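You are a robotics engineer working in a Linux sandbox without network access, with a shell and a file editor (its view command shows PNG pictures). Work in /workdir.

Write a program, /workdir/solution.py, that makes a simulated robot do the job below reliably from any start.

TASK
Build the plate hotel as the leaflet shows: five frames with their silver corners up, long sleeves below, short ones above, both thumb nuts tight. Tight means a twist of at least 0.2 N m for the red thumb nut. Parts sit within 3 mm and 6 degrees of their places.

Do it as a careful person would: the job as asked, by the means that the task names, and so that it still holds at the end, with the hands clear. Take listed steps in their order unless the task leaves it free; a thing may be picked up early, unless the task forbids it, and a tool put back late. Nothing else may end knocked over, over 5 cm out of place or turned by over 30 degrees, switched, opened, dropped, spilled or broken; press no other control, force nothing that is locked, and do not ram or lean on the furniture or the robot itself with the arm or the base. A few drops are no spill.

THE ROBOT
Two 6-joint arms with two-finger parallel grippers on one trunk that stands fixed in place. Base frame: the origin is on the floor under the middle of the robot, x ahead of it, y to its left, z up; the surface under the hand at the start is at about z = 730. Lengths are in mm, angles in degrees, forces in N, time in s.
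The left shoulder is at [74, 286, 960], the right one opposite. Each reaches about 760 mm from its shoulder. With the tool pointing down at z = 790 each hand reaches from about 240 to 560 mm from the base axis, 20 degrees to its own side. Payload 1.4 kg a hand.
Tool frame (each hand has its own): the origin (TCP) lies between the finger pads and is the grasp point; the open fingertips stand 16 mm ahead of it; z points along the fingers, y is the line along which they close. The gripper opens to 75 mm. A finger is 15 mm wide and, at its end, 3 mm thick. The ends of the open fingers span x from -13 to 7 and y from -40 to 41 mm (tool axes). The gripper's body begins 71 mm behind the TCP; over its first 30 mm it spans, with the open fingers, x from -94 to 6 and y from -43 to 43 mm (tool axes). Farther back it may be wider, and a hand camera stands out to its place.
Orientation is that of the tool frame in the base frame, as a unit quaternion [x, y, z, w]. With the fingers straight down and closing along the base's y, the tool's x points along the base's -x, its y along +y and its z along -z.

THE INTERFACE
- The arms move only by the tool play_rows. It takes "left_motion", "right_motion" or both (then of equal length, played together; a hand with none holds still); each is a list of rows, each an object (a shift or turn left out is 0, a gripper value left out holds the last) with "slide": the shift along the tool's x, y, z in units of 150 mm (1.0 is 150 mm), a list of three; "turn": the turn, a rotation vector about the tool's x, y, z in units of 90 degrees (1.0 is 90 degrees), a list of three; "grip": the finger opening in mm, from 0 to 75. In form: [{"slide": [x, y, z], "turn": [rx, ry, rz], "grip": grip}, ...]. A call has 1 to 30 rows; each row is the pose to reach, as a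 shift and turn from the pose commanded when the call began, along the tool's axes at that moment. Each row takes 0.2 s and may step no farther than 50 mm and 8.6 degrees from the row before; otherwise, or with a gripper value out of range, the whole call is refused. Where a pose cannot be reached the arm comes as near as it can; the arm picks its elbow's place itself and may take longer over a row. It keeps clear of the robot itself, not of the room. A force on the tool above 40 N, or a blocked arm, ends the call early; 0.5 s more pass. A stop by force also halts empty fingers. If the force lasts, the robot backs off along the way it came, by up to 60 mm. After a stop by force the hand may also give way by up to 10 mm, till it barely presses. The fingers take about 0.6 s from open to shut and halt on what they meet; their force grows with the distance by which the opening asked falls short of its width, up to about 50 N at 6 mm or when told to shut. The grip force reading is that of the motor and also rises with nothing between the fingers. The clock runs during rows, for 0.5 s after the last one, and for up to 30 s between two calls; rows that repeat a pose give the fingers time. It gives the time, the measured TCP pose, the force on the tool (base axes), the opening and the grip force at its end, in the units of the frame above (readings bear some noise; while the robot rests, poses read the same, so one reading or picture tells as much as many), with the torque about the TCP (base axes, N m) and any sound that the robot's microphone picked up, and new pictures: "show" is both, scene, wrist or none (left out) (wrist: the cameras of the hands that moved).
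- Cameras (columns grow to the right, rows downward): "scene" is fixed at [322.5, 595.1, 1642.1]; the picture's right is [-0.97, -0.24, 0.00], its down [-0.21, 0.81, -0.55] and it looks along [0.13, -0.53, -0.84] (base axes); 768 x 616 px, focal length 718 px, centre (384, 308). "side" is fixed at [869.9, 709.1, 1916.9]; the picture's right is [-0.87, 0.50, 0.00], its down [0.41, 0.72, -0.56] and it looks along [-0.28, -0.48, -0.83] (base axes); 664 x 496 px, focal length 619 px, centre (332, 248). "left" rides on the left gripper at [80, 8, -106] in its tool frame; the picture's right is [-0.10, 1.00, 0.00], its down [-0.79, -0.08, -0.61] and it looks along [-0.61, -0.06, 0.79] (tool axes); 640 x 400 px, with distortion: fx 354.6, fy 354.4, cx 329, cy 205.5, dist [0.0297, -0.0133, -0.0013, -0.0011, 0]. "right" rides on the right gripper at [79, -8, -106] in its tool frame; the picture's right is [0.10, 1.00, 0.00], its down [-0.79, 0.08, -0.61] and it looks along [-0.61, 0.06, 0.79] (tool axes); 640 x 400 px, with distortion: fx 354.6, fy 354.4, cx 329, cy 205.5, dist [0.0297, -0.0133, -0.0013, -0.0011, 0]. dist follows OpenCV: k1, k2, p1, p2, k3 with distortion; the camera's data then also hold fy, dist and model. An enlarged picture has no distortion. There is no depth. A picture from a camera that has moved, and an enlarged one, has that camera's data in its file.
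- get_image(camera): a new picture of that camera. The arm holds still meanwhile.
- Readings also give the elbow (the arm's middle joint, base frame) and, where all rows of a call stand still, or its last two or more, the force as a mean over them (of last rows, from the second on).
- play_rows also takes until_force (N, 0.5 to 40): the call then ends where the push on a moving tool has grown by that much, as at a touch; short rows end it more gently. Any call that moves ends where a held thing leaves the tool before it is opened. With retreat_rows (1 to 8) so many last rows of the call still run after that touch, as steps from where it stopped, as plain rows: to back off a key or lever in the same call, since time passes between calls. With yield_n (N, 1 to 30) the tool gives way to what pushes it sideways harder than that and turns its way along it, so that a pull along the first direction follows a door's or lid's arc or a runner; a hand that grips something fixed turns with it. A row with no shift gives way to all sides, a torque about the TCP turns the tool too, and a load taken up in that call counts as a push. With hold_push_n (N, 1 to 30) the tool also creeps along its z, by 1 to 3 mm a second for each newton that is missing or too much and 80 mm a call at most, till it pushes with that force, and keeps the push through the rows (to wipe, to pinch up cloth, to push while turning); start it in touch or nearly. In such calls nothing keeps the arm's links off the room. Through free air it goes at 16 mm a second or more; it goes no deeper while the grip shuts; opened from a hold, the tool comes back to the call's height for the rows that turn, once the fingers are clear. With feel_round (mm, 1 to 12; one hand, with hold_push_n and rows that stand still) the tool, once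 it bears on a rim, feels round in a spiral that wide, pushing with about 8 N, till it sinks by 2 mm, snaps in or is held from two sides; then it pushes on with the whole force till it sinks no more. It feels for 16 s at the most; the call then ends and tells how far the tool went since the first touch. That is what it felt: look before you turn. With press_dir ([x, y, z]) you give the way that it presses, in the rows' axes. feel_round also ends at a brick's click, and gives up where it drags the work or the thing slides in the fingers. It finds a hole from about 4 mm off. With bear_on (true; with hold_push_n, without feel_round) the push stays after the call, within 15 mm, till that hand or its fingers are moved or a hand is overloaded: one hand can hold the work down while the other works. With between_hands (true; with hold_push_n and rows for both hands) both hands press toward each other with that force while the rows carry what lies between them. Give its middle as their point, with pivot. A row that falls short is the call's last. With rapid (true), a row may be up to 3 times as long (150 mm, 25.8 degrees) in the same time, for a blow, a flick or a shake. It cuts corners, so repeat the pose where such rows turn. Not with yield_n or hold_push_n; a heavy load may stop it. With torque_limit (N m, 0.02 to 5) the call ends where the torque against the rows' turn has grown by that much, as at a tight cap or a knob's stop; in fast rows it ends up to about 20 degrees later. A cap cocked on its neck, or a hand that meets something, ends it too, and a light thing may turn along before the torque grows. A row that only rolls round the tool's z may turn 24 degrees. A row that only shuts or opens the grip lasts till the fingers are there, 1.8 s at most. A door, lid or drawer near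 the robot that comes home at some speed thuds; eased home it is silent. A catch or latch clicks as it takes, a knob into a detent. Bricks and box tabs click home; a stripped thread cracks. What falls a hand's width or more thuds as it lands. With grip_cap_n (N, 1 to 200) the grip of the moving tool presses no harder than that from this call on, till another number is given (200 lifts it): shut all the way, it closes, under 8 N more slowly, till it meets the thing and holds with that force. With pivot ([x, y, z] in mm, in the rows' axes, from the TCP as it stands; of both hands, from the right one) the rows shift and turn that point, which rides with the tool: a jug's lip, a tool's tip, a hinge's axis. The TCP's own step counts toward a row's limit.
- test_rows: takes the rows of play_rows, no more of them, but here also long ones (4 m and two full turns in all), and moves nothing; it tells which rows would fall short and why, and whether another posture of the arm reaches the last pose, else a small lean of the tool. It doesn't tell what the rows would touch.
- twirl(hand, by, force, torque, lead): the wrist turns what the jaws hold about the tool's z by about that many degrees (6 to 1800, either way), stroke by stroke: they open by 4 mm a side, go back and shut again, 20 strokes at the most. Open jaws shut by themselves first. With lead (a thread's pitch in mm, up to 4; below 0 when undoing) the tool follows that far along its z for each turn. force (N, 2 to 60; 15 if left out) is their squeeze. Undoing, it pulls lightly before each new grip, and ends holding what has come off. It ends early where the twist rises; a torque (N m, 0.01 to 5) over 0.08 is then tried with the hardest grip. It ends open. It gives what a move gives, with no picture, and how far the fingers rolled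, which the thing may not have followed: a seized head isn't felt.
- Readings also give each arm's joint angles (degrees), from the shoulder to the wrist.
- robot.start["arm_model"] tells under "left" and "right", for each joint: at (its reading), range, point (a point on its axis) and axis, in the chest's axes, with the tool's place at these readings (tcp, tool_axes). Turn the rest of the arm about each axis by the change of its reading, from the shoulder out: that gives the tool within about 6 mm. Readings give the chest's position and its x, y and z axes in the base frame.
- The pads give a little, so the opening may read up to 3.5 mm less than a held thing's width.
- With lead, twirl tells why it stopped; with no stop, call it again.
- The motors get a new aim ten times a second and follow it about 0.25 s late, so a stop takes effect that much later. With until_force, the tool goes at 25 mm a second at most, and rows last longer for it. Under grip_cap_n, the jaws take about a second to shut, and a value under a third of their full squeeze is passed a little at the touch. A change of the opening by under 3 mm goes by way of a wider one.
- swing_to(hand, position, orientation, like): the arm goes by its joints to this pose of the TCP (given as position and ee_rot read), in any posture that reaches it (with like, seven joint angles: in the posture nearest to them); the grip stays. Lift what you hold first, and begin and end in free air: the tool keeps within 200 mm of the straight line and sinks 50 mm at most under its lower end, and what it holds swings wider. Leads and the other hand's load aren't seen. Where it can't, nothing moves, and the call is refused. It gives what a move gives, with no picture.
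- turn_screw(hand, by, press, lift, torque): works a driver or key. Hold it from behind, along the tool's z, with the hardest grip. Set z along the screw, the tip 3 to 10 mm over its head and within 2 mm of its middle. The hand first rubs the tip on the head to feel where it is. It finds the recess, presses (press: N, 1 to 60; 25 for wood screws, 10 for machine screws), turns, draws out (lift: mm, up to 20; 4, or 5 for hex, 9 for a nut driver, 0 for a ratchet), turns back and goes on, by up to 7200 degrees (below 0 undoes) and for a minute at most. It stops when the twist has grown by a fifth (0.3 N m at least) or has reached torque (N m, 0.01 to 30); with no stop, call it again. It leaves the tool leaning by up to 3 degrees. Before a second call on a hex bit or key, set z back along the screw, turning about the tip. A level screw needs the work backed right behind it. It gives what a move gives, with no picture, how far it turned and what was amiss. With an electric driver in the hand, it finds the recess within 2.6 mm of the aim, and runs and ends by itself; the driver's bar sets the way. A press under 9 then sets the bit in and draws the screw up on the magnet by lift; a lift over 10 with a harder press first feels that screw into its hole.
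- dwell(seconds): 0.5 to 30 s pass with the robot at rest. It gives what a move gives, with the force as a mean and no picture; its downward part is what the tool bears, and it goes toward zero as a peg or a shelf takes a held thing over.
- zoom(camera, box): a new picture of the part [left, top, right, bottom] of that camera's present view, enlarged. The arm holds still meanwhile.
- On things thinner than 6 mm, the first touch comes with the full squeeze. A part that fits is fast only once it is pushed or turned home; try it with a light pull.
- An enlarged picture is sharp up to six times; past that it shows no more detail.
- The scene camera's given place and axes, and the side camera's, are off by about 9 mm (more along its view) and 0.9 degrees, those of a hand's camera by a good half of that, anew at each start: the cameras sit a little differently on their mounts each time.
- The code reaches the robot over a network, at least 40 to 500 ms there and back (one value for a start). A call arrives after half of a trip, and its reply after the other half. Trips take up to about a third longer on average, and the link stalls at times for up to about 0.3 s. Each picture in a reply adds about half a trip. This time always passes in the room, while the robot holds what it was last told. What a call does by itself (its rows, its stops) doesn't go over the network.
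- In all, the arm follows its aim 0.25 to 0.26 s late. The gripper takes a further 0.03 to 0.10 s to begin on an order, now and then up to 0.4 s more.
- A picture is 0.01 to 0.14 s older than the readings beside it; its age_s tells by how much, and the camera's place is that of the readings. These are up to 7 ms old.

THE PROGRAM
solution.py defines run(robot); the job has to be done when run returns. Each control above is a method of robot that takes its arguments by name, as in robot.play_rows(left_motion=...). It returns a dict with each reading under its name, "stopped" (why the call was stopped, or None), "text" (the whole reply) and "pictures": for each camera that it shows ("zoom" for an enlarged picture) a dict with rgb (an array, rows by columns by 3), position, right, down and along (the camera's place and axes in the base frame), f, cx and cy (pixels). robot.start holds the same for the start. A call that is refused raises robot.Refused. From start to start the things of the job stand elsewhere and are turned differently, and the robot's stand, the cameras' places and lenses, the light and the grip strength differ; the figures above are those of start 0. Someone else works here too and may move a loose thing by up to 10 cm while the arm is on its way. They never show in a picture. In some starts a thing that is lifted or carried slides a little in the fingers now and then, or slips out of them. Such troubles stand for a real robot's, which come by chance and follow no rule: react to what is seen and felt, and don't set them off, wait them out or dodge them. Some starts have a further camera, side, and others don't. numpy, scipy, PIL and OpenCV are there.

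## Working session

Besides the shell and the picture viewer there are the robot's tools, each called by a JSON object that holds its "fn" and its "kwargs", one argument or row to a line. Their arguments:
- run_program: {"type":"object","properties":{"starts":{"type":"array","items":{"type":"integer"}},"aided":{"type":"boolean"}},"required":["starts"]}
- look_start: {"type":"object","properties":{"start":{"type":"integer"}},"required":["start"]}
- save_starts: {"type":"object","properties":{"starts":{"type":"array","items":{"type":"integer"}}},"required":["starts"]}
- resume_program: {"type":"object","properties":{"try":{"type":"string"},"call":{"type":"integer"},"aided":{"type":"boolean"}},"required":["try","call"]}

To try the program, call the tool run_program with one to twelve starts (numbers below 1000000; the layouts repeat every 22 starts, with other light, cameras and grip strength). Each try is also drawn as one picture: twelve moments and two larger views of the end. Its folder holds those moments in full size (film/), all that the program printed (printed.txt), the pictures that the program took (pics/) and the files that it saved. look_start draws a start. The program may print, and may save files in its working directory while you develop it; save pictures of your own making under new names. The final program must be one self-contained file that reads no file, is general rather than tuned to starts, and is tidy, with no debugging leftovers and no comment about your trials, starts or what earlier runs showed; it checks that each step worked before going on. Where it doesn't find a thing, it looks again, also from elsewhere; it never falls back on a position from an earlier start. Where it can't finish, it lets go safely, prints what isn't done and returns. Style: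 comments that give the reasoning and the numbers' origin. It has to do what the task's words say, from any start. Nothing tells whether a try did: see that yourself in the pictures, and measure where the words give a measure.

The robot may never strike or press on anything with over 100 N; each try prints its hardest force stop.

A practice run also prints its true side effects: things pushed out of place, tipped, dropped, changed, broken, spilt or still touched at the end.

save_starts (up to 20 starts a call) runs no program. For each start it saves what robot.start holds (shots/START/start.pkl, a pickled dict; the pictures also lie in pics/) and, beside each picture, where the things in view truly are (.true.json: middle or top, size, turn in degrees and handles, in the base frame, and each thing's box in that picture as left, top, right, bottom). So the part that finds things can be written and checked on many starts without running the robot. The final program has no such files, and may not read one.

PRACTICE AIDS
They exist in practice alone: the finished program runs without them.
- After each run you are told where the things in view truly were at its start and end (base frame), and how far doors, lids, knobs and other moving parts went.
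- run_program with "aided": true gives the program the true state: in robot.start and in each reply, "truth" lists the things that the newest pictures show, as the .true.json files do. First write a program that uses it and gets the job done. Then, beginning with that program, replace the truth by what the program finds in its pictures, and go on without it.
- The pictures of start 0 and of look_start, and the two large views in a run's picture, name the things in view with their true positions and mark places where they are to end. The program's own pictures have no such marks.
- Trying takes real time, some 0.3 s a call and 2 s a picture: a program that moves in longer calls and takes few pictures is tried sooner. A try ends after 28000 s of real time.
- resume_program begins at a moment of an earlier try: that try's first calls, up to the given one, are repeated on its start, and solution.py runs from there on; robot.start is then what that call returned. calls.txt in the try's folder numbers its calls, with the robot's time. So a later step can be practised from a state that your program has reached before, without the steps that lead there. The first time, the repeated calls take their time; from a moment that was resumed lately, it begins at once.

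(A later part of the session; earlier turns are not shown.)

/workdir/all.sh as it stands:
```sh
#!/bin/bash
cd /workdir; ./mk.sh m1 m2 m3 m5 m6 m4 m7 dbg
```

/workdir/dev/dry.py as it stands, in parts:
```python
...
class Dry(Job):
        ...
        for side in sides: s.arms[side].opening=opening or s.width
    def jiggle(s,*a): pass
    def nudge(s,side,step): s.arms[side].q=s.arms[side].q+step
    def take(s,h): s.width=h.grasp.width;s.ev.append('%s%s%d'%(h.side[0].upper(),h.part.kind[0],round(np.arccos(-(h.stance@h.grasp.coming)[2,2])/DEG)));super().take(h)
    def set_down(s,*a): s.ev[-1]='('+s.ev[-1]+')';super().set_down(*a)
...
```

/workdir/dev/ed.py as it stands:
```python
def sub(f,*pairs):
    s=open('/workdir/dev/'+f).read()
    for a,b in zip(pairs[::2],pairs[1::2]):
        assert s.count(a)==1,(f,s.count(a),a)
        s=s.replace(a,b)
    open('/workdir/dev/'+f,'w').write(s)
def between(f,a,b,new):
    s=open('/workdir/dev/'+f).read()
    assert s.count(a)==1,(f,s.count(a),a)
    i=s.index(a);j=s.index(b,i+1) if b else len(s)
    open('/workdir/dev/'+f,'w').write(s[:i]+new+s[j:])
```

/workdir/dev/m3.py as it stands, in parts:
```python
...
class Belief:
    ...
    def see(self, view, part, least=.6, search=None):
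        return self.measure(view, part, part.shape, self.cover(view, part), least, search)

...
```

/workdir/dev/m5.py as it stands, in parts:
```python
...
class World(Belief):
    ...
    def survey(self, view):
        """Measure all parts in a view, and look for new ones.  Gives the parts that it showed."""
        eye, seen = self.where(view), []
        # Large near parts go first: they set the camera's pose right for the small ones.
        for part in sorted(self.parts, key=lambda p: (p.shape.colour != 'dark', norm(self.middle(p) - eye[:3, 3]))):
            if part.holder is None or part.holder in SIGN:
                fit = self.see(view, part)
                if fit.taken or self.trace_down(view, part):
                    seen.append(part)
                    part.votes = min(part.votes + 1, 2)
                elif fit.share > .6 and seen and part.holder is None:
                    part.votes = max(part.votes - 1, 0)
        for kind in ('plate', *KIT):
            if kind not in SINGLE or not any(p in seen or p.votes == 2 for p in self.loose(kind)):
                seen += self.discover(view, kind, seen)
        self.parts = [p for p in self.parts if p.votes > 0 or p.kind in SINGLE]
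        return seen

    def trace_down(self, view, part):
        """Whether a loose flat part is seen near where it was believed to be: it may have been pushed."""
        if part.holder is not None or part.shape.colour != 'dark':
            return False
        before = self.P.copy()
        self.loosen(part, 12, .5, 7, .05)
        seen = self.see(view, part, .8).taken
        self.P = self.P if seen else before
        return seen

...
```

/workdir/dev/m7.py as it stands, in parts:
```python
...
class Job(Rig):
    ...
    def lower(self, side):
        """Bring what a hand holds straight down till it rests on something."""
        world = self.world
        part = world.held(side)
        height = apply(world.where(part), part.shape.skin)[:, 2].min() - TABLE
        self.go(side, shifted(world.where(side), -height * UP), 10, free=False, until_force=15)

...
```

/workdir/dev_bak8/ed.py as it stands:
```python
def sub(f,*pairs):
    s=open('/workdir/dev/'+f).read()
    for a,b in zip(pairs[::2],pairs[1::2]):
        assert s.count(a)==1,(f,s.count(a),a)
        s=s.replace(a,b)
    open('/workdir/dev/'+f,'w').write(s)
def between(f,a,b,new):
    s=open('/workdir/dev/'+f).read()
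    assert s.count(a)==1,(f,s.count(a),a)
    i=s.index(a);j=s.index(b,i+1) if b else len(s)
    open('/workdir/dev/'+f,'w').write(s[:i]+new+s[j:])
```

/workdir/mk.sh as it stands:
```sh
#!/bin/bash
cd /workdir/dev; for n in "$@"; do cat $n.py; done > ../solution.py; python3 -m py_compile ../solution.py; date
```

View /tmp/m.png

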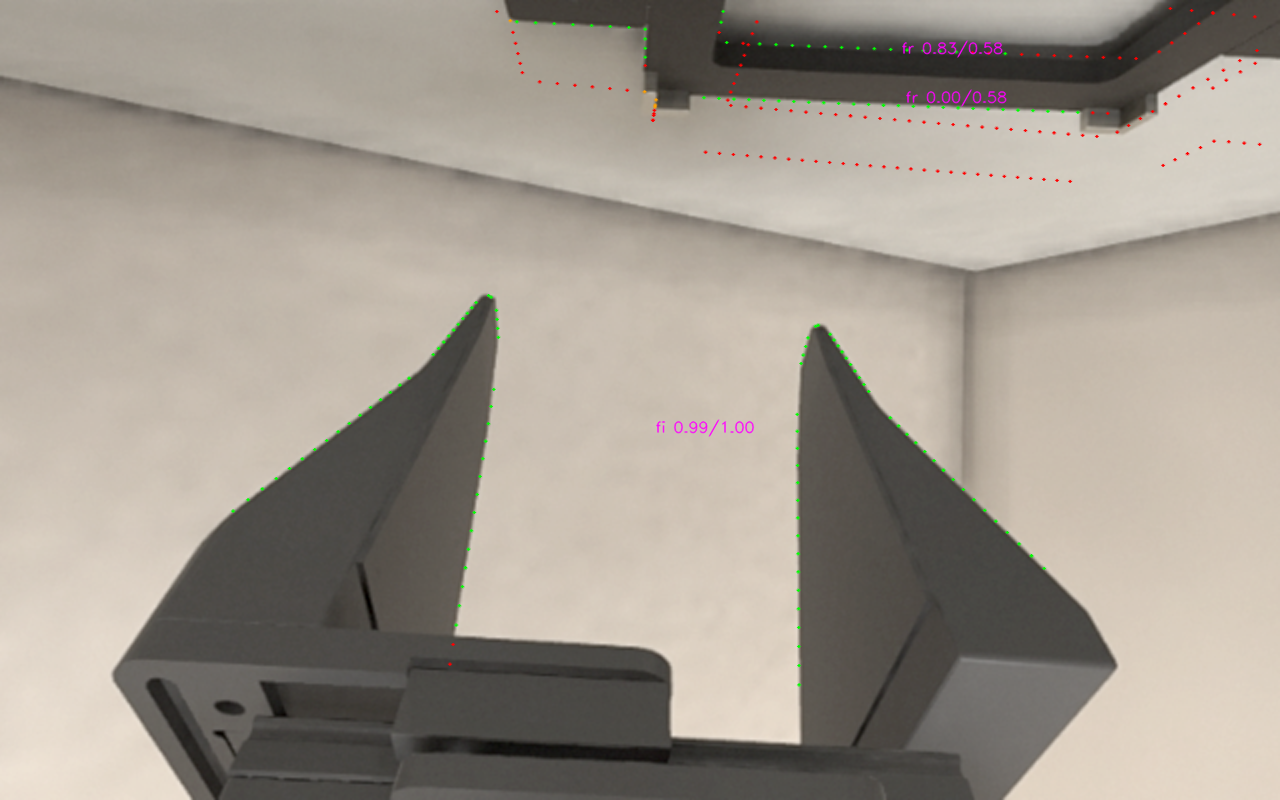

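```bash
cd /workdir/dev; python3 - <<'EOF'
from ed import *
sub('m5.py',"if fit.taken or self.trace_down(view, part):","if fit.taken or fit.share > .35 and self.trace_down(view, part):","self.see(view, part, .8).taken","self.see(view, part, .75).taken")
sub('dry.py',"    def jiggle(s,*a): pass\n","    def jiggle(s,*a): pass\n    def lower(s,*a): pass\n")
EOF
export OMP_NUM_THREADS=1; (python3 dry.py 0 1 2 3 4 5 6 7 8 9 10 > /tmp/d1.txt 2>&1 &  python3 dry.py 11 12 13 14 15 16 17 18 19 20 21 > /tmp/d2.txt 2>&1; wait); cat /tmp/d1.txt /tmp/d2.txt; grep -l CRASH /tmp/dry_*.txt
```

```text
0 OK  1239s cpu34 (Rf34) (Ll10) BASE519,0,90@90,90 Lf40 Rl38 Ll38 Lf40 Rl38 Ll0 Rf34 Ls38 Rs38 Lf40 Rs38 Ls38 (Rf45) Rf40 Rn38 Ln38
1 OK  1226s cpu34 (Ls44) (Ll50) (Rl30) Lf40 Ll10 Rl38 Lf40 Ll38 Rl38 Rf40 Ls38 Rs38 Lf40 Rs38 Ls38 (Rf50) Rf40 Rn38 Ln38
2 OK  1193s cpu34 (Rl56) BASE520,0,-90@90,90 Lf34 Rl38 Ll38 Rf34 Rl38 Ll38 Lf40 Ls38 Rs38 Rf40 Ls50 Rs44 Lf40 Ln38 Rn38
3 OK  1194s cpu45 (Rl38) Lf40 Rl38 Ll38 Rf34 Rl38 Ll38 Lf40 Rs38 Ls38 (Rf40) Lf40 Rs38 Ls38 (Rf50) Rf28 Rn38 (Rn38) Ln38
4 OK  1319s cpu37 (Lf34) BASE570,120,-72@90,90 (Rs54) BASE570,0,-89@90,90 Lf40 Ll38 Rl38 Rf40 Rl38 (Rl64) Ll38 Lf40 Rs38 Ls38 Lf40 Rs38 Ls50 (Rf50) Rf40 Rn38 (Rn38) Ln38
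5 OK  1180s cpu30 BASE519,30,-89@90,90 Lf34 Rl38 Ll38 Lf40 Rl38 Ll38 Rf40 Rs38 Ls38 Lf40 Rs38 Ls38 Rf40 Rn38 Ln33
6 OK  1200s cpu39 (Ll38) (Rl38) (Ls30) Rf40 Rl44 Ll38 Lf34 Rl38 Ll38 Rf40 Ls38 Rs10 Lf40 Ls38 Rs38 (Rf40) Lf34 Rn38 Ln38
7 OK  1231s cpu35 (Rf34) BASE519,-30,-90@90,90 Lf40 Rl38 Ll38 Rf34 Rl38 Ll38 Lf40 Ls50 Rs38 Lf40 Ls38 Rs38 (Rf50) Rf34 Rn38 (Rn38) Ln38
8 OK  1186s cpu32 Lf40 Ll44 Rl44 Lf40 Ll38 Rl44 Lf40 Ls38 Rs38 (Rf34) Rf45 Ls38 Rs44 Rf50 Ln38 Rn38
9 OK  1142s cpu40 (Ll38) (Rl38) Lf34 Ll38 Rl38 Rf34 Rl38 Ll38 Lf34 Rs38 Ls38 Rf40 Rs44 Ls38 (Rf40) Lf34 Rn38 Ln38
10 OK  1138s cpu30 Lf40 Rl38 Ll38 Rf40 Rl38 Ll38 Lf40 Rs38 Ls38 Lf40 Rs38 Ls38 Rf40 Rn38 Ln50
11 OK  1169s cpu38 (Ls38) Rf34 Rl38 Ll38 Lf40 Ll38 Rl38 Lf40 Ls44 Rs38 (Rf40) Lf34 Rs38 Ls38 (Rf40) Rf34 Rn38 Ln38
12 OK  1193s cpu28 BASE589,0,-90@90,90 Lf40 Rl38 Ll44 Lf40 Rl38 Ll44 Rf40 Ls38 Rs38 Lf40 Rs38 Ls0 Rf40 Rn38 Ln38
13 OK  1182s cpu32 (Ls38) BASE520,-60,89@90,90 Rf40 Rl50 Ll38 Lf40 Rl38 Ll38 Lf40 Rs38 Ls38 Lf40 Rs38 Ls38 Rf45 Rn38 Ln38
14 OK  1203s cpu35 BASE554,0,-89@90,90 Lf40 Rl38 Ll38 Lf40 Rl38 Ll38 Rf40 Rs38 Ls38 Lf40 Rs38 Ls38 (Rf50) Rf40 Rn38 Ln38
15 OK  1208s cpu35 BASE554,0,90@90,90 Lf40 Rl38 Ll38 Lf40 Rl38 Ll38 Rf40 Ls38 Rs38 Lf40 Rs38 Ls38 (Rf50) Rf40 Rn38 Ln38
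16 OK  1194s cpu31 BASE555,-30,89@90,90 Rf40 Ll44 Rl38 Lf40 Rl38 Ll38 Lf40 Ls38 Rs38 Lf40 Rs38 Ls38 (Rf40) Rf40 Rn38 Ln50
17 OK  1164s cpu37 (Rl38) Rf40 Ll38 Rl38 Lf40 Ll38 Rl38 Lf40 Ls44 Rs38 (Rf40) Lf40 Rs38 Ls38 (Rf40) Rf40 Rn38 Ln38
18 OK  1143s cpu37 Lf34 Ll38 (Ll38) Rl38 Rf34 Ll38 Rl38 Lf40 Ls38 Rs38 (Lf34) Lf34 Ls38 Rs38 (Rf40) Rf34 Rn38 Ln38
19 OK  1177s cpu28 BASE554,-30,90@90,90 Lf40 Rl38 Ll38 Lf40 Rl38 Ll38 Rf40 Rs38 Ls38 Lf40 Rs44 Ls38 Rf45 Rn38 Ln38
20 OK  1163s cpu28 (Rl50) Lf40 Rl38 Ll38 Rf40 Rl38 Ll38 Lf40 Rs38 Ls38 Lf40 Rs44 Ls38 Rf45 Rn38 Ln50
21 OK  1144s cpu41 (Ll38) Lf34 Ll38 Rl38 Rf34 Ll38 Rl56 Lf34 Ls44 Rs38 (Rf40) Lf34 Ls38 Rs38 (Rf34) Rf34 Rn38 Ln38
```

```bash
cd /workdir; ./all.sh; cp -r dev dev_bak9; rm -rf runs/01[0-9]_*/pics; free -m
```

```text
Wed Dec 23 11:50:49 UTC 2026
               total        used        free      shared  buff/cache   available
Mem:            3984         341        3475          13         409        3643
Swap:              0           0           0
```

{"fn": "run_program", "kwargs": {
  "starts": [4,46,49,51,53,54,55,58,61,62,64,65],
  "aided": true
}}

```text
start 4: the program did not end by itself; ended at 105 s after 62 calls; force stops 0; side effects: none; picture: runs/022_start4/film.png
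truly, at the start (base frame, mm): hotel base middle [602.0, -1.0, 837.0], turned -86.0 degrees; plate frame middle [676.0, 243.0, 739.0], turned -90.0 degrees; long sleeve middle [751.0, -75.0, 750.0], turned -103.0 degrees; long sleeve middle [430.0, -89.0, 756.0], turned 31.0 degrees; plate frame middle [757.0, -284.0, 739.0], turned -18.0 degrees; long sleeve middle [380.0, 93.0, 750.0], turned -137.0 degrees; long sleeve middle [449.0, -155.0, 750.0], turned 46.0 degrees; plate frame middle [561.0, 256.0, 739.0], turned -92.0 degrees; short sleeve middle [457.0, -275.0, 742.0], turned -122.0 degrees; short sleeve middle [385.0, -281.0, 742.0], turned -75.0 degrees; plate frame middle [565.0, -283.0, 739.0], turned -94.0 degrees; short sleeve middle [692.0, 3.0, 742.0], turned 121.0 degrees; short sleeve middle [645.0, -146.0, 742.0], turned -125.0 degrees; plate frame middle [427.0, 279.0, 739.0], turned -83.0 degrees; red thumb nut middle [509.0, -457.0, 738.0], turned -170.0 degrees; red thumb nut middle [406.0, -329.0, 738.0], turned -130.0 degrees
truly, at the end (base frame, mm): hotel base middle [602.0, -1.0, 837.0], turned -86.0 degrees; plate frame middle [676.0, 243.0, 739.0], turned -90.0 degrees; long sleeve middle [751.0, -75.0, 750.0], turned -103.0 degrees; long sleeve middle [430.0, -89.0, 756.0], turned 31.0 degrees; plate frame middle [757.0, -284.0, 739.0], turned -18.0 degrees; long sleeve middle [380.0, 93.0, 750.0], turned -137.0 degrees; long sleeve middle [449.0, -155.0, 750.0], turned 46.0 degrees; plate frame middle [561.0, 256.0, 739.0], turned -92.0 degrees; short sleeve middle [457.0, -275.0, 742.0], turned -122.0 degrees; short sleeve middle [385.0, -281.0, 742.0], turned -75.0 degrees; plate frame middle [470.0, -383.0, 739.0], turned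 -135.0 degrees; short sleeve middle [692.0, 3.0, 742.0], turned 121.0 degrees; short sleeve middle [371.0, -25.0, 742.0], turned -95.0 degrees; plate frame middle [427.0, 279.0, 739.0], turned -83.0 degrees; red thumb nut middle [509.0, -457.0, 738.0], turned -170.0 degrees; red thumb nut middle [406.0, -329.0, 738.0], turned -130.0 degrees

start 46: the program ran to its end; ended at 2229 s after 1381 calls; force stops 0; side effects: none; picture: runs/022_start46/film.png
truly, at the start (base frame, mm): hotel base middle [523.0, 40.0, 837.0], turned -87.0 degrees; plate frame middle [661.0, 323.0, 739.0], turned -94.0 degrees; long sleeve middle [416.0, -181.0, 750.0], turned 7.0 degrees; long sleeve middle [388.0, -136.0, 750.0], turned 177.0 degrees; plate frame middle [605.0, -234.0, 739.0], turned 82.0 degrees; long sleeve middle [677.0, -5.0, 750.0], turned 51.0 degrees; long sleeve middle [370.0, -182.0, 750.0], turned 132.0 degrees; plate frame middle [533.0, 345.0, 739.0], turned 89.0 degrees; short sleeve middle [434.0, -29.0, 748.0], turned 52.0 degrees; short sleeve middle [413.0, 51.0, 748.0], turned -85.0 degrees; plate frame middle [427.0, -317.0, 739.0], turned 48.0 degrees; short sleeve middle [623.0, 124.0, 742.0], turned 51.0 degrees; short sleeve middle [678.0, 59.0, 742.0], turned 77.0 degrees; plate frame middle [385.0, 305.0, 739.0], turned -115.0 degrees; red thumb nut middle [437.0, -130.0, 738.0], turned 146.0 degrees; red thumb nut middle [301.0, -4.0, 738.0], turned -161.0 degrees
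truly, at the end (base frame, mm): hotel base middle [318.0, 316.0, 836.0], turned -12.0 degrees; plate frame middle [661.0, 323.0, 739.0], turned -94.0 degrees; long sleeve middle [428.0, -177.0, 750.0], turned 12.0 degrees; long sleeve middle [388.0, -136.0, 750.0], turned 177.0 degrees; plate frame middle [608.0, -234.0, 739.0], turned 82.0 degrees; long sleeve middle [235.0, 335.0, 876.0], turned 152.0 degrees; long sleeve middle [372.0, -184.0, 750.0], turned 131.0 degrees; plate frame middle [551.0, 361.0, 739.0], turned 81.0 degrees; short sleeve middle [434.0, -29.0, 748.0], turned 52.0 degrees; short sleeve middle [413.0, 51.0, 748.0], turned -85.0 degrees; plate frame middle [431.0, -318.0, 739.0], turned 48.0 degrees; short sleeve middle [327.0, 60.0, 742.0], turned 36.0 degrees; short sleeve middle [349.0, -24.0, 742.0], turned 98.0 degrees; plate frame middle [311.0, 297.0, 861.0], turned -27.0 degrees; red thumb nut middle [437.0, -130.0, 738.0], turned 146.0 degrees; red thumb nut middle [301.0, -4.0, 738.0], turned -161.0 degrees
At 153 s: the fingers do not get round the short sleeve.
At 230 s: stopped in row 6 (left hand): the held thing left the tool; the commanded pose is now the measured one.
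At 564 s: the frame does not go on its rod.
At 913 s: the frame does not go on its rod.
At 1275 s: the frame does not go on its rod.
At 1415 s: the long sleeve does not go on its rod.
At 1546 s: the long sleeve does not go on its rod.
At 1705 s: the long sleeve does not go on its rod.
At 1820 s: the long sleeve does not go on its rod.
At 2007 s: the long sleeve does not go on its rod.
At 2124 s: the long sleeve does not go on its rod.
At 2194 s: stopped in row 1 (left hand): the arm was blocked (hand on something outside); the commanded pose is now the measured one.
At 2206 s: the left arm is held up.
At 2211 s: stopped in row 7 (left hand): the force on the tool changed by as much as was asked; the commanded pose now lies on the row's line, as far along as the tool got.
Not done: long sleeve (part 2 of 15) not fitted; long sleeve (part 3 of 15) not fitted; frame (part 4 of 15) not fitted; long sleeve (part 5 of 15) not fitted; long sleeve (part 6 of 15) not fitted; frame (part 7 of 15) not fitted; short sleeve (part 8 of 15) not fitted; short sleeve (part 9 of 15) not fitted; frame (part 10 of 15) not fitted; short sleeve (part 11 of 15) not fitted; short sleeve (part 12 of 15) not fitted; frame (part 13 of 15) not fitted; thumb nut (part 14 of 15) not fitted; thumb nut (part 15 of 15) not fitted; left thumb nut not tight; right thumb nut not tight.
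stack 1 tight set() t 2229.2

start 49: the program ran to its end; ended at 1954 s after 1095 calls; force stops 0; side effects: none; picture: runs/022_start49/film.png
truly, at the start (base frame, mm): hotel base middle [596.0, 32.0, 837.0], turned -125.0 degrees; plate frame middle [634.0, 279.0, 739.0], turned -98.0 degrees; long sleeve middle [355.0, 148.0, 750.0], turned -151.0 degrees; long sleeve middle [309.0, -244.0, 750.0], turned 114.0 degrees; plate frame middle [682.0, -233.0, 739.0], turned -100.0 degrees; long sleeve middle [335.0, -357.0, 750.0], turned -69.0 degrees; long sleeve middle [445.0, -89.0, 750.0], turned -171.0 degrees; plate frame middle [503.0, 278.0, 739.0], turned -95.0 degrees; short sleeve middle [371.0, -267.0, 742.0], turned -163.0 degrees; short sleeve middle [425.0, -195.0, 742.0], turned 65.0 degrees; plate frame middle [536.0, -202.0, 739.0], turned -85.0 degrees; short sleeve middle [353.0, -157.0, 742.0], turned -63.0 degrees; short sleeve middle [331.0, -14.0, 742.0], turned 115.0 degrees; plate frame middle [371.0, 294.0, 739.0], turned -94.0 degrees; red thumb nut middle [356.0, -83.0, 738.0], turned 5.0 degrees; red thumb nut middle [513.0, -352.0, 738.0], turned 70.0 degrees
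truly, at the end (base frame, mm): hotel base middle [520.0, 23.0, 837.0], turned -94.0 degrees; plate frame middle [521.0, 23.0, 893.0], turned -94.0 degrees; long sleeve middle [527.0, 108.0, 776.0], turned -144.0 degrees; long sleeve middle [514.0, -60.0, 828.0], turned 99.0 degrees; plate frame middle [520.0, 24.0, 929.0], turned -94.0 degrees; long sleeve middle [514.0, -60.0, 776.0], turned -1.0 degrees; plate frame middle [521.0, 23.0, 805.0], turned -94.0 degrees; short sleeve middle [514.0, -60.0, 872.0], turned -143.0 degrees; short sleeve middle [528.0, 107.0, 908.0], turned 99.0 degrees; plate frame middle [521.0, 24.0, 857.0], turned -95.0 degrees; short sleeve middle [514.0, -60.0, 908.0], turned -61.0 degrees; short sleeve middle [527.0, 107.0, 872.0], turned 142.0 degrees; plate frame middle [520.0, 24.0, 753.0], turned -94.0 degrees; red thumb nut middle [527.0, 107.0, 940.0], turned 74.0 degrees; red thumb nut middle [514.0, -60.0, 940.0], turned 84.0 degrees
At 786 s: the frame does not go on its rod.
At 1298 s: the right arm is held up.
The plate hotel is built and both thumb nuts are tight.
stack 15 tight {'right', 'left'} t 1953.5

start 51: the program ran to its end; ended at 835 s after 461 calls; force stops 0; side effects: none; picture: runs/022_start51/film.png
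truly, at the start (base frame, mm): hotel base middle [565.0, 26.0, 837.0], turned -79.0 degrees; plate frame middle [646.0, 288.0, 739.0], turned -94.0 degrees; long sleeve middle [379.0, 45.0, 756.0], turned -140.0 degrees; long sleeve middle [315.0, -62.0, 750.0], turned 65.0 degrees; plate frame middle [775.0, -189.0, 739.0], turned 46.0 degrees; long sleeve middle [349.0, -240.0, 750.0], turned 95.0 degrees; long sleeve middle [417.0, 35.0, 756.0], turned 134.0 degrees; plate frame middle [512.0, 277.0, 739.0], turned -95.0 degrees; short sleeve middle [334.0, 107.0, 742.0], turned -162.0 degrees; short sleeve middle [690.0, 31.0, 742.0], turned -65.0 degrees; plate frame middle [464.0, -231.0, 739.0], turned -102.0 degrees; short sleeve middle [368.0, -188.0, 742.0], turned 42.0 degrees; short sleeve middle [327.0, -9.0, 742.0], turned -80.0 degrees; plate frame middle [386.0, 244.0, 739.0], turned -88.0 degrees; red thumb nut middle [492.0, -403.0, 738.0], turned -34.0 degrees; red thumb nut middle [565.0, -328.0, 738.0], turned -172.0 degrees
truly, at the end (base frame, mm): hotel base middle [522.0, -10.0, 837.0], turned -92.0 degrees; plate frame middle [522.0, -11.0, 857.0], turned -92.0 degrees; long sleeve middle [524.0, 73.0, 828.0], turned -97.0 degrees; long sleeve middle [518.0, -95.0, 828.0], turned 60.0 degrees; plate frame middle [775.0, -189.0, 739.0], turned 46.0 degrees; long sleeve middle [519.0, -94.0, 776.0], turned 96.0 degrees; long sleeve middle [525.0, 73.0, 776.0], turned 116.0 degrees; plate frame middle [522.0, -11.0, 893.0], turned -92.0 degrees; short sleeve middle [525.0, 73.0, 872.0], turned -146.0 degrees; short sleeve middle [518.0, -94.0, 908.0], turned -52.0 degrees; plate frame middle [522.0, -10.0, 805.0], turned -92.0 degrees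; short sleeve middle [519.0, -94.0, 872.0], turned 48.0 degrees; short sleeve middle [525.0, 73.0, 908.0], turned -56.0 degrees; plate frame middle [522.0, -10.0, 753.0], turned -92.0 degrees; red thumb nut middle [492.0, -403.0, 738.0], turned -34.0 degrees; red thumb nut middle [565.0, -328.0, 738.0], turned -172.0 degrees
At 423 s: the frame is not seen in the hand.
At 548 s: the short sleeve is not where it was.
At 803 s: a frame cannot be fetched.
At 815 s: a frame cannot be fetched.
At 819 s: a frame cannot be fetched.
At 822 s: a frame cannot be fetched.
At 826 s: a frame cannot be fetched.
At 829 s: a frame cannot be fetched.
At 832 s: a frame cannot be fetched.
Not done: frame (part 13 of 15) not fitted; thumb nut (part 14 of 15) not fitted; thumb nut (part 15 of 15) not fitted; left thumb nut not tight; right thumb nut not tight.
stack 12 tight set() t 835.0

start 53: the program ran to its end; ended at 1604 s after 875 calls; force stops 0; side effects: none; picture: runs/022_start53/film.png
truly, at the start (base frame, mm): hotel base middle [454.0, 6.0, 837.0], turned -90.0 degrees; plate frame middle [539.0, 243.0, 739.0], turned -85.0 degrees; long sleeve middle [552.0, -61.0, 750.0], turned 6.0 degrees; long sleeve middle [315.0, 80.0, 756.0], turned 40.0 degrees; plate frame middle [688.0, -276.0, 739.0], turned 72.0 degrees; long sleeve middle [582.0, 18.0, 750.0], turned 32.0 degrees; long sleeve middle [323.0, -147.0, 750.0], turned -149.0 degrees; plate frame middle [405.0, 304.0, 739.0], turned -86.0 degrees; short sleeve middle [367.0, -21.0, 742.0], turned -81.0 degrees; short sleeve middle [228.0, 103.0, 742.0], turned 135.0 degrees; plate frame middle [405.0, -220.0, 739.0], turned -89.0 degrees; short sleeve middle [259.0, -235.0, 742.0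], turned 166.0 degrees; short sleeve middle [597.0, -61.0, 742.0], turned -68.0 degrees; plate frame middle [278.0, 267.0, 739.0], turned -85.0 degrees; red thumb nut middle [590.0, -124.0, 738.0], turned 159.0 degrees; red thumb nut middle [312.0, -202.0, 738.0], turned -153.0 degrees
truly, at the end (base frame, mm): hotel base middle [454.0, 6.0, 837.0], turned -90.0 degrees; plate frame middle [455.0, 6.0, 857.0], turned -90.0 degrees; long sleeve middle [455.0, -77.0, 828.0], turned -159.0 degrees; long sleeve middle [454.0, 91.0, 828.0], turned 46.0 degrees; plate frame middle [455.0, 7.0, 893.0], turned 90.0 degrees; long sleeve middle [454.0, 91.0, 776.0], turned 36.0 degrees; long sleeve middle [454.0, -78.0, 776.0], turned -130.0 degrees; plate frame middle [454.0, 6.0, 753.0], turned -90.0 degrees; short sleeve middle [455.0, 90.0, 908.0], turned -109.0 degrees; short sleeve middle [455.0, -78.0, 908.0], turned 19.0 degrees; plate frame middle [455.0, 7.0, 805.0], turned -90.0 degrees; short sleeve middle [455.0, 90.0, 872.0], turned -152.0 degrees; short sleeve middle [455.0, -78.0, 872.0], turned -77.0 degrees; plate frame middle [455.0, 6.0, 929.0], turned -90.0 degrees; red thumb nut middle [454.0, -78.0, 939.0], turned 134.0 degrees; red thumb nut middle [454.0, 90.0, 940.0], turned -145.0 degrees
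At 65 s: the long sleeve is not seen in the hand.
The plate hotel is built and both thumb nuts are tight.
stack 15 tight {'left', 'right'} t 1604.0

start 54: the program ran to its end; ended at 1804 s after 885 calls; force stops 0; side effects: none; picture: runs/022_start54/film.png
truly, at the start (base frame, mm): hotel base middle [568.0, -3.0, 837.0], turned -91.0 degrees; plate frame middle [644.0, 218.0, 739.0], turned -92.0 degrees; long sleeve middle [329.0, -56.0, 750.0], turned -50.0 degrees; long sleeve middle [429.0, -58.0, 756.0], turned 143.0 degrees; plate frame middle [663.0, -245.0, 739.0], turned 110.0 degrees; long sleeve middle [458.0, 124.0, 750.0], turned 139.0 degrees; long sleeve middle [433.0, -177.0, 750.0], turned 117.0 degrees; plate frame middle [517.0, 269.0, 739.0], turned -86.0 degrees; short sleeve middle [420.0, 30.0, 748.0], turned 98.0 degrees; short sleeve middle [484.0, 74.0, 742.0], turned -111.0 degrees; plate frame middle [494.0, -355.0, 739.0], turned -90.0 degrees; short sleeve middle [552.0, -191.0, 742.0], turned -93.0 degrees; short sleeve middle [325.0, -130.0, 742.0], turned -33.0 degrees; plate frame middle [383.0, 230.0, 739.0], turned -90.0 degrees; red thumb nut middle [378.0, -293.0, 738.0], turned -19.0 degrees; red thumb nut middle [373.0, -345.0, 738.0], turned 13.0 degrees
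truly, at the end (base frame, mm): hotel base middle [568.0, -3.0, 837.0], turned -91.0 degrees; plate frame middle [569.0, -3.0, 857.0], turned -91.0 degrees; long sleeve middle [567.0, -87.0, 776.0], turned -71.0 degrees; long sleeve middle [570.0, 82.0, 828.0], turned -168.0 degrees; plate frame middle [569.0, -3.0, 893.0], turned 89.0 degrees; long sleeve middle [570.0, 82.0, 776.0], turned 126.0 degrees; long sleeve middle [567.0, -87.0, 828.0], turned 121.0 degrees; plate frame middle [569.0, -3.0, 805.0], turned -91.0 degrees; short sleeve middle [571.0, 81.0, 908.0], turned 112.0 degrees; short sleeve middle [570.0, 81.0, 872.0], turned -106.0 degrees; plate frame middle [569.0, -3.0, 929.0], turned -91.0 degrees; short sleeve middle [567.0, -87.0, 872.0], turned -82.0 degrees; short sleeve middle [567.0, -87.0, 908.0], turned -59.0 degrees; plate frame middle [569.0, -3.0, 753.0], turned -91.0 degrees; red thumb nut middle [570.0, 81.0, 940.0], turned -4.0 degrees; red thumb nut middle [567.0, -87.0, 940.0], turned -3.0 degrees
At 400 s: the fingers do not get round the frame.
The plate hotel is built and both thumb nuts are tight.
stack 15 tight {'right', 'left'} t 1803.5

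start 55: the program ran to its end; ended at 1630 s after 877 calls; force stops 0; side effects: none; picture: runs/022_start55/film.png
truly, at the start (base frame, mm): hotel base middle [480.0, -31.0, 837.0], turned -90.0 degrees; plate frame middle [573.0, 227.0, 739.0], turned -87.0 degrees; long sleeve middle [385.0, -146.0, 750.0], turned -86.0 degrees; long sleeve middle [625.0, 1.0, 750.0], turned -38.0 degrees; plate frame middle [708.0, -283.0, 739.0], turned 12.0 degrees; long sleeve middle [275.0, -153.0, 750.0], turned -122.0 degrees; long sleeve middle [434.0, 104.0, 750.0], turned 152.0 degrees; plate frame middle [457.0, 232.0, 739.0], turned -91.0 degrees; short sleeve middle [486.0, 101.0, 742.0], turned 138.0 degrees; short sleeve middle [290.0, 102.0, 742.0], turned -95.0 degrees; plate frame middle [473.0, -266.0, 739.0], turned -89.0 degrees; short sleeve middle [569.0, 42.0, 742.0], turned -68.0 degrees; short sleeve middle [350.0, -197.0, 742.0], turned 43.0 degrees; plate frame middle [335.0, 230.0, 739.0], turned -86.0 degrees; red thumb nut middle [408.0, -431.0, 738.0], turned 26.0 degrees; red thumb nut middle [325.0, -265.0, 738.0], turned 61.0 degrees
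truly, at the end (base frame, mm): hotel base middle [481.0, -31.0, 837.0], turned -91.0 degrees; plate frame middle [480.0, -30.0, 805.0], turned -90.0 degrees; long sleeve middle [479.0, -115.0, 776.0], turned -102.0 degrees; long sleeve middle [480.0, -114.0, 828.0], turned -90.0 degrees; plate frame middle [481.0, -30.0, 929.0], turned -91.0 degrees; long sleeve middle [481.0, 54.0, 828.0], turned -88.0 degrees; long sleeve middle [481.0, 53.0, 776.0], turned 168.0 degrees; plate frame middle [481.0, -31.0, 857.0], turned -91.0 degrees; short sleeve middle [481.0, 53.0, 872.0], turned 178.0 degrees; short sleeve middle [482.0, 54.0, 908.0], turned -55.0 degrees; plate frame middle [481.0, -30.0, 753.0], turned -91.0 degrees; short sleeve middle [480.0, -114.0, 908.0], turned -94.0 degrees; short sleeve middle [480.0, -115.0, 872.0], turned 32.0 degrees; plate frame middle [481.0, -31.0, 893.0], turned -91.0 degrees; red thumb nut middle [480.0, -115.0, 940.0], turned 48.0 degrees; red thumb nut middle [482.0, 53.0, 940.0], turned 76.0 degrees
At 241 s: the frame is not seen in the hand.
The plate hotel is built and both thumb nuts are tight.
stack 15 tight {'left', 'right'} t 1630.3

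start 58: the program ran to its end; ended at 1736 s after 970 calls; force stops 0; side effects: none; picture: runs/022_start58/film.png
truly, at the start (base frame, mm): hotel base middle [598.0, 6.0, 837.0], turned -96.0 degrees; plate frame middle [653.0, 270.0, 739.0], turned -86.0 degrees; long sleeve middle [434.0, -141.0, 750.0], turned 90.0 degrees; long sleeve middle [341.0, -114.0, 750.0], turned 102.0 degrees; plate frame middle [748.0, -245.0, 739.0], turned 138.0 degrees; long sleeve middle [472.0, -100.0, 750.0], turned -168.0 degrees; long sleeve middle [315.0, -5.0, 750.0], turned -70.0 degrees; plate frame middle [517.0, 232.0, 739.0], turned -89.0 degrees; short sleeve middle [326.0, -52.0, 742.0], turned 167.0 degrees; short sleeve middle [345.0, -246.0, 742.0], turned -136.0 degrees; plate frame middle [535.0, -237.0, 739.0], turned -77.0 degrees; short sleeve middle [422.0, -316.0, 742.0], turned 38.0 degrees; short sleeve middle [310.0, 160.0, 742.0], turned 24.0 degrees; plate frame middle [396.0, 297.0, 739.0], turned -85.0 degrees; red thumb nut middle [464.0, 54.0, 738.0], turned -93.0 degrees; red thumb nut middle [555.0, -379.0, 738.0], turned -150.0 degrees
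truly, at the end (base frame, mm): hotel base middle [599.0, 6.0, 837.0], turned -96.0 degrees; plate frame middle [599.0, 6.0, 857.0], turned -96.0 degrees; long sleeve middle [590.0, -78.0, 828.0], turned 88.0 degrees; long sleeve middle [590.0, -78.0, 776.0], turned 93.0 degrees; plate frame middle [599.0, 6.0, 929.0], turned 84.0 degrees; long sleeve middle [608.0, 90.0, 828.0], turned -146.0 degrees; long sleeve middle [608.0, 90.0, 776.0], turned -34.0 degrees; plate frame middle [599.0, 6.0, 805.0], turned -96.0 degrees; short sleeve middle [608.0, 90.0, 872.0], turned -160.0 degrees; short sleeve middle [590.0, -77.0, 908.0], turned -140.0 degrees; plate frame middle [599.0, 7.0, 893.0], turned -96.0 degrees; short sleeve middle [590.0, -77.0, 872.0], turned 62.0 degrees; short sleeve middle [609.0, 90.0, 908.0], turned 62.0 degrees; plate frame middle [599.0, 6.0, 753.0], turned -96.0 degrees; red thumb nut middle [608.0, 90.0, 940.0], turned -138.0 degrees; red thumb nut middle [590.0, -77.0, 940.0], turned -139.0 degrees
At 948 s: stopped in row 9 (right hand): the held thing left the tool; the commanded pose is now the measured one.
The plate hotel is built and both thumb nuts are tight.
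stack 15 tight {'left', 'right'} t 1736.0

start 61: the program ran to its end; ended at 2094 s after 1047 calls; force stops 0; side effects: none; picture: runs/022_start61/film.png
truly, at the start (base frame, mm): hotel base middle [496.0, -51.0, 837.0], turned -82.0 degrees; plate frame middle [605.0, 208.0, 739.0], turned -97.0 degrees; long sleeve middle [366.0, -84.0, 756.0], turned 15.0 degrees; long sleeve middle [476.0, 89.0, 750.0], turned -70.0 degrees; plate frame middle [689.0, -226.0, 739.0], turned -13.0 degrees; long sleeve middle [353.0, 61.0, 756.0], turned -145.0 degrees; long sleeve middle [620.0, -73.0, 750.0], turned -3.0 degrees; plate frame middle [468.0, 224.0, 739.0], turned -85.0 degrees; short sleeve middle [261.0, -188.0, 742.0], turned 176.0 degrees; short sleeve middle [378.0, -207.0, 742.0], turned 84.0 degrees; plate frame middle [476.0, -356.0, 739.0], turned 64.0 degrees; short sleeve middle [656.0, 42.0, 742.0], turned -83.0 degrees; short sleeve middle [283.0, -312.0, 742.0], turned 84.0 degrees; plate frame middle [334.0, 243.0, 739.0], turned -94.0 degrees; red thumb nut middle [311.0, -236.0, 738.0], turned -174.0 degrees; red thumb nut middle [291.0, -52.0, 738.0], turned 144.0 degrees
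truly, at the end (base frame, mm): hotel base middle [479.0, -108.0, 837.0], turned -93.0 degrees; plate frame middle [479.0, -109.0, 857.0], turned -93.0 degrees; long sleeve middle [474.0, -192.0, 828.0], turned -12.0 degrees; long sleeve middle [484.0, -24.0, 776.0], turned -56.0 degrees; plate frame middle [480.0, -108.0, 929.0], turned -93.0 degrees; long sleeve middle [485.0, -25.0, 828.0], turned -150.0 degrees; long sleeve middle [474.0, -192.0, 776.0], turned 8.0 degrees; plate frame middle [479.0, -108.0, 805.0], turned -94.0 degrees; short sleeve middle [485.0, -24.0, 908.0], turned -140.0 degrees; short sleeve middle [474.0, -192.0, 872.0], turned 81.0 degrees; plate frame middle [479.0, -108.0, 753.0], turned 87.0 degrees; short sleeve middle [485.0, -24.0, 872.0], turned -61.0 degrees; short sleeve middle [475.0, -192.0, 908.0], turned 25.0 degrees; plate frame middle [480.0, -108.0, 893.0], turned -93.0 degrees; red thumb nut middle [474.0, -192.0, 940.0], turned 114.0 degrees; red thumb nut middle [484.0, -24.0, 940.0], turned 140.0 degrees
At 488 s: stopped in row 13 (left hand): the held thing left the tool; the commanded pose is now the measured one.
At 584 s: the short sleeve is not where it was.
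The plate hotel is built and both thumb nuts are tight.
stack 15 tight {'left', 'right'} t 2093.9

start 62: the program ran to its end; ended at 1680 s after 902 calls; force stops 0; side effects: none; picture: runs/022_start62/film.png
truly, at the start (base frame, mm): hotel base middle [464.0, 30.0, 837.0], turned -93.0 degrees; plate frame middle [636.0, 311.0, 739.0], turned -81.0 degrees; long sleeve middle [379.0, -116.0, 750.0], turned 33.0 degrees; long sleeve middle [599.0, 43.0, 750.0], turned 80.0 degrees; plate frame middle [666.0, -283.0, 739.0], turned 168.0 degrees; long sleeve middle [413.0, 160.0, 750.0], turned -89.0 degrees; long sleeve middle [585.0, 129.0, 750.0], turned 173.0 degrees; plate frame middle [433.0, 353.0, 739.0], turned -92.0 degrees; short sleeve middle [312.0, 170.0, 742.0], turned 150.0 degrees; short sleeve middle [540.0, 193.0, 742.0], turned -120.0 degrees; plate frame middle [436.0, -247.0, 739.0], turned -93.0 degrees; short sleeve middle [280.0, 15.0, 742.0], turned -141.0 degrees; short sleeve middle [327.0, -139.0, 742.0], turned 173.0 degrees; plate frame middle [308.0, 313.0, 739.0], turned 82.0 degrees; red thumb nut middle [327.0, -246.0, 738.0], turned -13.0 degrees; red thumb nut middle [351.0, -182.0, 738.0], turned -15.0 degrees
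truly, at the end (base frame, mm): hotel base middle [464.0, 30.0, 837.0], turned -93.0 degrees; plate frame middle [464.0, 30.0, 857.0], turned -93.0 degrees; long sleeve middle [460.0, -54.0, 828.0], turned 41.0 degrees; long sleeve middle [468.0, 115.0, 828.0], turned 70.0 degrees; plate frame middle [464.0, 31.0, 929.0], turned -93.0 degrees; long sleeve middle [467.0, 114.0, 776.0], turned -88.0 degrees; long sleeve middle [460.0, -54.0, 776.0], turned 91.0 degrees; plate frame middle [464.0, 30.0, 753.0], turned -93.0 degrees; short sleeve middle [468.0, 115.0, 908.0], turned -175.0 degrees; short sleeve middle [468.0, 114.0, 872.0], turned -130.0 degrees; plate frame middle [464.0, 31.0, 805.0], turned -93.0 degrees; short sleeve middle [460.0, -53.0, 872.0], turned 174.0 degrees; short sleeve middle [459.0, -54.0, 908.0], turned 158.0 degrees; plate frame middle [464.0, 30.0, 893.0], turned 87.0 degrees; red thumb nut middle [468.0, 114.0, 940.0], turned 0.0 degrees; red thumb nut middle [460.0, -54.0, 940.0], turned -46.0 degrees
At 528 s: the short sleeve is not where it was.
The plate hotel is built and both thumb nuts are tight.
stack 15 tight {'right', 'left'} t 1679.6

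start 64: the program ran to its end; ended at 1770 s after 970 calls; force stops 0; side effects: none; picture: runs/022_start64/film.png
truly, at the start (base frame, mm): hotel base middle [579.0, -10.0, 837.0], turned -91.0 degrees; plate frame middle [667.0, 232.0, 739.0], turned -90.0 degrees; long sleeve middle [689.0, -20.0, 750.0], turned -44.0 degrees; long sleeve middle [484.0, 79.0, 750.0], turned -178.0 degrees; plate frame middle [720.0, -284.0, 739.0], turned 86.0 degrees; long sleeve middle [378.0, -208.0, 750.0], turned -153.0 degrees; long sleeve middle [360.0, -167.0, 750.0], turned -156.0 degrees; plate frame middle [543.0, 225.0, 739.0], turned -92.0 degrees; short sleeve middle [337.0, 28.0, 742.0], turned -23.0 degrees; short sleeve middle [561.0, -153.0, 742.0], turned 174.0 degrees; plate frame middle [522.0, -290.0, 739.0], turned -82.0 degrees; short sleeve middle [435.0, -405.0, 742.0], turned 1.0 degrees; short sleeve middle [452.0, -145.0, 742.0], turned 11.0 degrees; plate frame middle [393.0, 245.0, 739.0], turned 97.0 degrees; red thumb nut middle [406.0, -286.0, 738.0], turned -170.0 degrees; red thumb nut middle [334.0, -404.0, 738.0], turned 5.0 degrees
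truly, at the end (base frame, mm): hotel base middle [579.0, -9.0, 837.0], turned -91.0 degrees; plate frame middle [579.0, -10.0, 893.0], turned -91.0 degrees; long sleeve middle [577.0, -94.0, 776.0], turned -36.0 degrees; long sleeve middle [580.0, 75.0, 776.0], turned -174.0 degrees; plate frame middle [579.0, -10.0, 929.0], turned 89.0 degrees; long sleeve middle [581.0, 75.0, 828.0], turned -124.0 degrees; plate frame middle [579.0, -10.0, 857.0], turned -91.0 degrees; short sleeve middle [580.0, 75.0, 872.0], turned 13.0 degrees; short sleeve middle [577.0, -93.0, 908.0], turned 164.0 degrees; plate frame middle [579.0, -10.0, 805.0], turned -91.0 degrees; short sleeve middle [577.0, -93.0, 872.0], turned 38.0 degrees; short sleeve middle [581.0, 74.0, 908.0], turned 35.0 degrees; plate frame middle [579.0, -9.0, 753.0], turned 89.0 degrees; red thumb nut middle [581.0, 75.0, 940.0], turned -156.0 degrees; red thumb nut middle [577.0, -93.0, 940.0], turned 57.0 degrees; spray bottle middle [600.0, 600.0, 1035.0], turned -20.0 degrees
truly, parts that move: drawer slides from 0 (shut) to 475 (open) mm: 0 at the start, 0 to 0 on the way, 0 at the end
At 535 s: the short sleeve does not go on its rod.
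At 1531 s: the fingers missed the thumb nut.
At 1606 s: stopped in row 10 (left hand): the held thing left the tool; the commanded pose is now the measured one.
The plate hotel is built and both thumb nuts are tight.
stack 15 tight {'right', 'left'} t 1770.1

start 65: the program ran to its end; ended at 543 s after 324 calls; force stops 0; side effects: none; picture: runs/022_start65/film.png
truly, at the start (base frame, mm): hotel base middle [455.0, 30.0, 837.0], turned -90.0 degrees; plate frame middle [543.0, 307.0, 739.0], turned -104.0 degrees; long sleeve middle [648.0, 54.0, 750.0], turned -112.0 degrees; long sleeve middle [367.0, 48.0, 750.0], turned 77.0 degrees; plate frame middle [592.0, -205.0, 739.0], turned -16.0 degrees; long sleeve middle [566.0, 25.0, 750.0], turned -27.0 degrees; long sleeve middle [307.0, 49.0, 756.0], turned -53.0 degrees; plate frame middle [399.0, 258.0, 739.0], turned -93.0 degrees; short sleeve middle [237.0, 58.0, 742.0], turned -155.0 degrees; short sleeve middle [344.0, 127.0, 748.0], turned -70.0 degrees; plate frame middle [412.0, -252.0, 739.0], turned -88.0 degrees; short sleeve middle [225.0, -70.0, 742.0], turned -138.0 degrees; short sleeve middle [432.0, -107.0, 742.0], turned 9.0 degrees; plate frame middle [283.0, 286.0, 739.0], turned -91.0 degrees; red thumb nut middle [317.0, -94.0, 738.0], turned 112.0 degrees; red thumb nut middle [319.0, -182.0, 738.0], turned 19.0 degrees
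truly, at the end (base frame, mm): hotel base middle [455.0, 109.0, 837.0], turned -105.0 degrees; plate frame middle [455.0, 109.0, 805.0], turned -105.0 degrees; long sleeve middle [630.0, 45.0, 739.0], turned -62.0 degrees; long sleeve middle [478.0, 190.0, 828.0], turned 78.0 degrees; plate frame middle [592.0, -205.0, 739.0], turned -16.0 degrees; long sleeve middle [433.0, 28.0, 776.0], turned -45.0 degrees; long sleeve middle [478.0, 190.0, 776.0], turned -30.0 degrees; plate frame middle [456.0, 109.0, 753.0], turned -105.0 degrees; short sleeve middle [237.0, 58.0, 742.0], turned -155.0 degrees; short sleeve middle [344.0, 127.0, 748.0], turned -70.0 degrees; plate frame middle [356.0, -307.0, 739.0], turned -100.0 degrees; short sleeve middle [236.0, -96.0, 742.0], turned -144.0 degrees; short sleeve middle [355.0, -134.0, 742.0], turned 14.0 degrees; plate frame middle [283.0, 286.0, 739.0], turned -91.0 degrees; red thumb nut middle [317.0, -94.0, 738.0], turned 112.0 degrees; red thumb nut middle [319.0, -182.0, 738.0], turned 19.0 degrees
At 333 s: the fingers missed the frame.
At 470 s: the fingers do not get round the long sleeve.
At 510 s: a long sleeve cannot be fetched.
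At 523 s: a long sleeve cannot be fetched.
At 527 s: a long sleeve cannot be fetched.
At 531 s: a long sleeve cannot be fetched.
At 535 s: a long sleeve cannot be fetched.
At 539 s: a long sleeve cannot be fetched.
Not done: long sleeve (part 6 of 15) not fitted; frame (part 7 of 15) not fitted; short sleeve (part 8 of 15) not fitted; short sleeve (part 9 of 15) not fitted; frame (part 10 of 15) not fitted; short sleeve (part 11 of 15) not fitted; short sleeve (part 12 of 15) not fitted; frame (part 13 of 15) not fitted; thumb nut (part 14 of 15) not fitted; thumb nut (part 15 of 15) not fitted; left thumb nut not tight; right thumb nut not tight.
stack 5 tight set() t 542.8
```

```bash
cd /workdir; grep -v "trim\|   pic\|sank" runs/022_start46/say.txt | cut -c1-220 | sed -n 1,90p
```

```text
  47.9 STATE 26 0 True
  47.9 station 0 [517.87  45.75] 94.38 135.4 best 135.4 stay 135.4 [('long', array([673.,   3.]), 13.0), ('short', array([673.,  66.]), 52.0), ('short', array([617., 131.]), 2.0)]
  47.9 fetch to [320.  60. 730.] -45.0 0
  47.9 take short left [617.01 130.97 729.33] cost 2.28 tilt 38.0 width 18.0 pitch 0
  70.2   shut 16.6 57.1
  88.1 STATE 45 0 True
  88.1 station 0 [516.96  46.72] 94.53 113.56 best 113.56 stay 113.56 [('long', array([672.,   4.]), 13.0), ('short', array([672.,  68.]), 50.0)]
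  88.1 fetch to [320. -60. 730.] 75.0 0
  88.1 take long right [671.91   3.85 729.44] cost 12.82 tilt 56.0 width 18.0 pitch 0
 112.6   shut 16.6 56.7
 129.3 STATE 66 0 True
 129.3 station 0 [516.57  46.21] 94.45 86.1 best 86.1 stay 86.1 [('short', array([671.,  67.]), 50.0)]
 129.3 fetch to [340. -20. 730.] -45.0 0
 129.3 take short left [671.28  66.99 729.44] cost 49.8 tilt 54.0 width 18.0 pitch 0
 152.8 MISHAP the fingers do not get round the short sleeve
 152.8 STATE 77 0 False
 161.5 STATE 82 0 True
 161.5 station 0 [516.7   45.61] 94.43 106.0 best 106.0 stay 106.0 [('short', array([671.,  66.]), 90.0)]
 161.5 fetch to [340. -20. 730.] -45.0 0
 161.5 take short left [671.41  65.9  729.53] cost 90.08 tilt 54.0 width 18.0 pitch 0
 180.2   shut 16.6 56.5
 198.0 STATE 101 0 True
 198.0 station 0 [516.8   45.45] 94.42 40.91 best 40.91 stay 40.91 []
 198.0 take frame left [374.36 308.44 730.04] cost 7.64 tilt 34.0 width 47 pitch 0
 207.2   way up frame 0.9 0.7
 213.8   shut 46.0 57.1
 230.2 MISHAP stopped in row 6 (left hand): the held thing left the tool; the commanded pose is now the measured one
 230.2 STATE 115 0 False
 240.0 STATE 120 0 True
 347.9 STATE 191 0 True
 347.9 station 0 [516.77  44.94] 94.35 40.42 best 40.42 stay 40.42 []
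 347.9 take frame left [522.86 350.36 730.03] cost 6.43 tilt 39.99 width 47 pitch 0
 364.4   way up frame 0.89 0.74
 373.3   shut 46.3 56.6
 405.3   left 4.45 moved 3.74
 417.7   left 1.64 moved 4.41
 426.0   left 5.89 moved 4.65
 438.2   left 1.75 moved 5.34
 452.1   sunk [25.96 -2.92 11.59 28.89 -2.69 10.7 ] [-0.11  2.77  1.5   5.22 -0.25  1.67]
 468.2   left 2.43 moved 2.51
 477.0   left 2.94 moved 1.04
 486.7   left 2.64 moved 2.18
 493.2   left 2.04 moved 1.09
 507.1   sunk [ 24.02 -22.53  -7.34  26.63 -21.2   11.85] [-0.01  2.6   1.48  5.91 -1.66  3.09]
 524.2   left 2.29 moved 1.66
 532.6   left 2.54 moved 1.75
 539.3   left 2.36 moved 1.09
 546.5   left 2.26 moved 0.9
 560.8   sunk [ 24.32 -19.39  -9.39  30.36 -17.87   8.11] [-0.35  2.6   1.35  5.63 -0.44  2.62]
 563.2 MISHAP the frame does not go on its rod
 563.2 STATE 324 0 False
 585.8 STATE 334 0 True
 693.7 STATE 405 0 True
 693.7 station 0 [516.59  44.83] 94.33 40.15 best 40.15 stay 40.15 []
 693.7 take frame right [ 425.75 -314.06  730.01] cost 8.14 tilt 40.02 width 47 pitch 0
 711.1   way up frame 0.84 0.65
 719.9   shut 46.0 56.8
 747.4   left 3.27 moved 3.99
 757.0   left 3.86 moved 1.5
 767.0   left 2.57 moved 1.29
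 775.3   left 2.8 moved 0.98
 794.0   left 2.72 moved 3.56
 800.9   left 2.76 moved 0.92
 809.7   left 3.31 moved 0.97
 817.9   left 3.84 moved 1.33
 836.3   left 3.83 moved 2.63
 845.0   left 4.59 moved 1.32
 856.1   left 3.67 moved 1.3
 863.5   left 4.06 moved 2.03
 882.0   left 4.29 moved 2.15
 892.8   left 4.33 moved 1.53
 900.4   left 3.55 moved 1.1
 909.9   left 3.15 moved 0.62
 911.7 MISHAP the frame does not go on its rod
 911.7 STATE 547 0 False
 935.9 STATE 557 0 True
1039.5 STATE 628 0 True
1039.5 station 0 [516.51  44.98] 94.29 39.98 best 39.98 stay 39.98 []
1039.5 take frame right [ 603.09 -228.33  729.74] cost 6.8 tilt 39.98 width 47 pitch 0
1054.8   way up frame 0.83 0.58
1064.0   shut 46.0 56.8
1087.9   left 2.53 moved 7.74
1095.2   left 2.24 moved 1.23
1102.7   left 2.37 moved 1.37
1111.0   left 2.16 moved 1.03
1124.8   sunk [ 18.71 -10.17  13.26  24.78 -11.04  -7.11] [-0.01  2.98  1.54  4.49 -1.87 -0.9 ]
1145.5   left 4.27 moved 1.97
1154.9   left 4.39 moved 1.03
1165.2   left 3.94 moved 1.62
1175.6   left 4.32 moved 0.83
```

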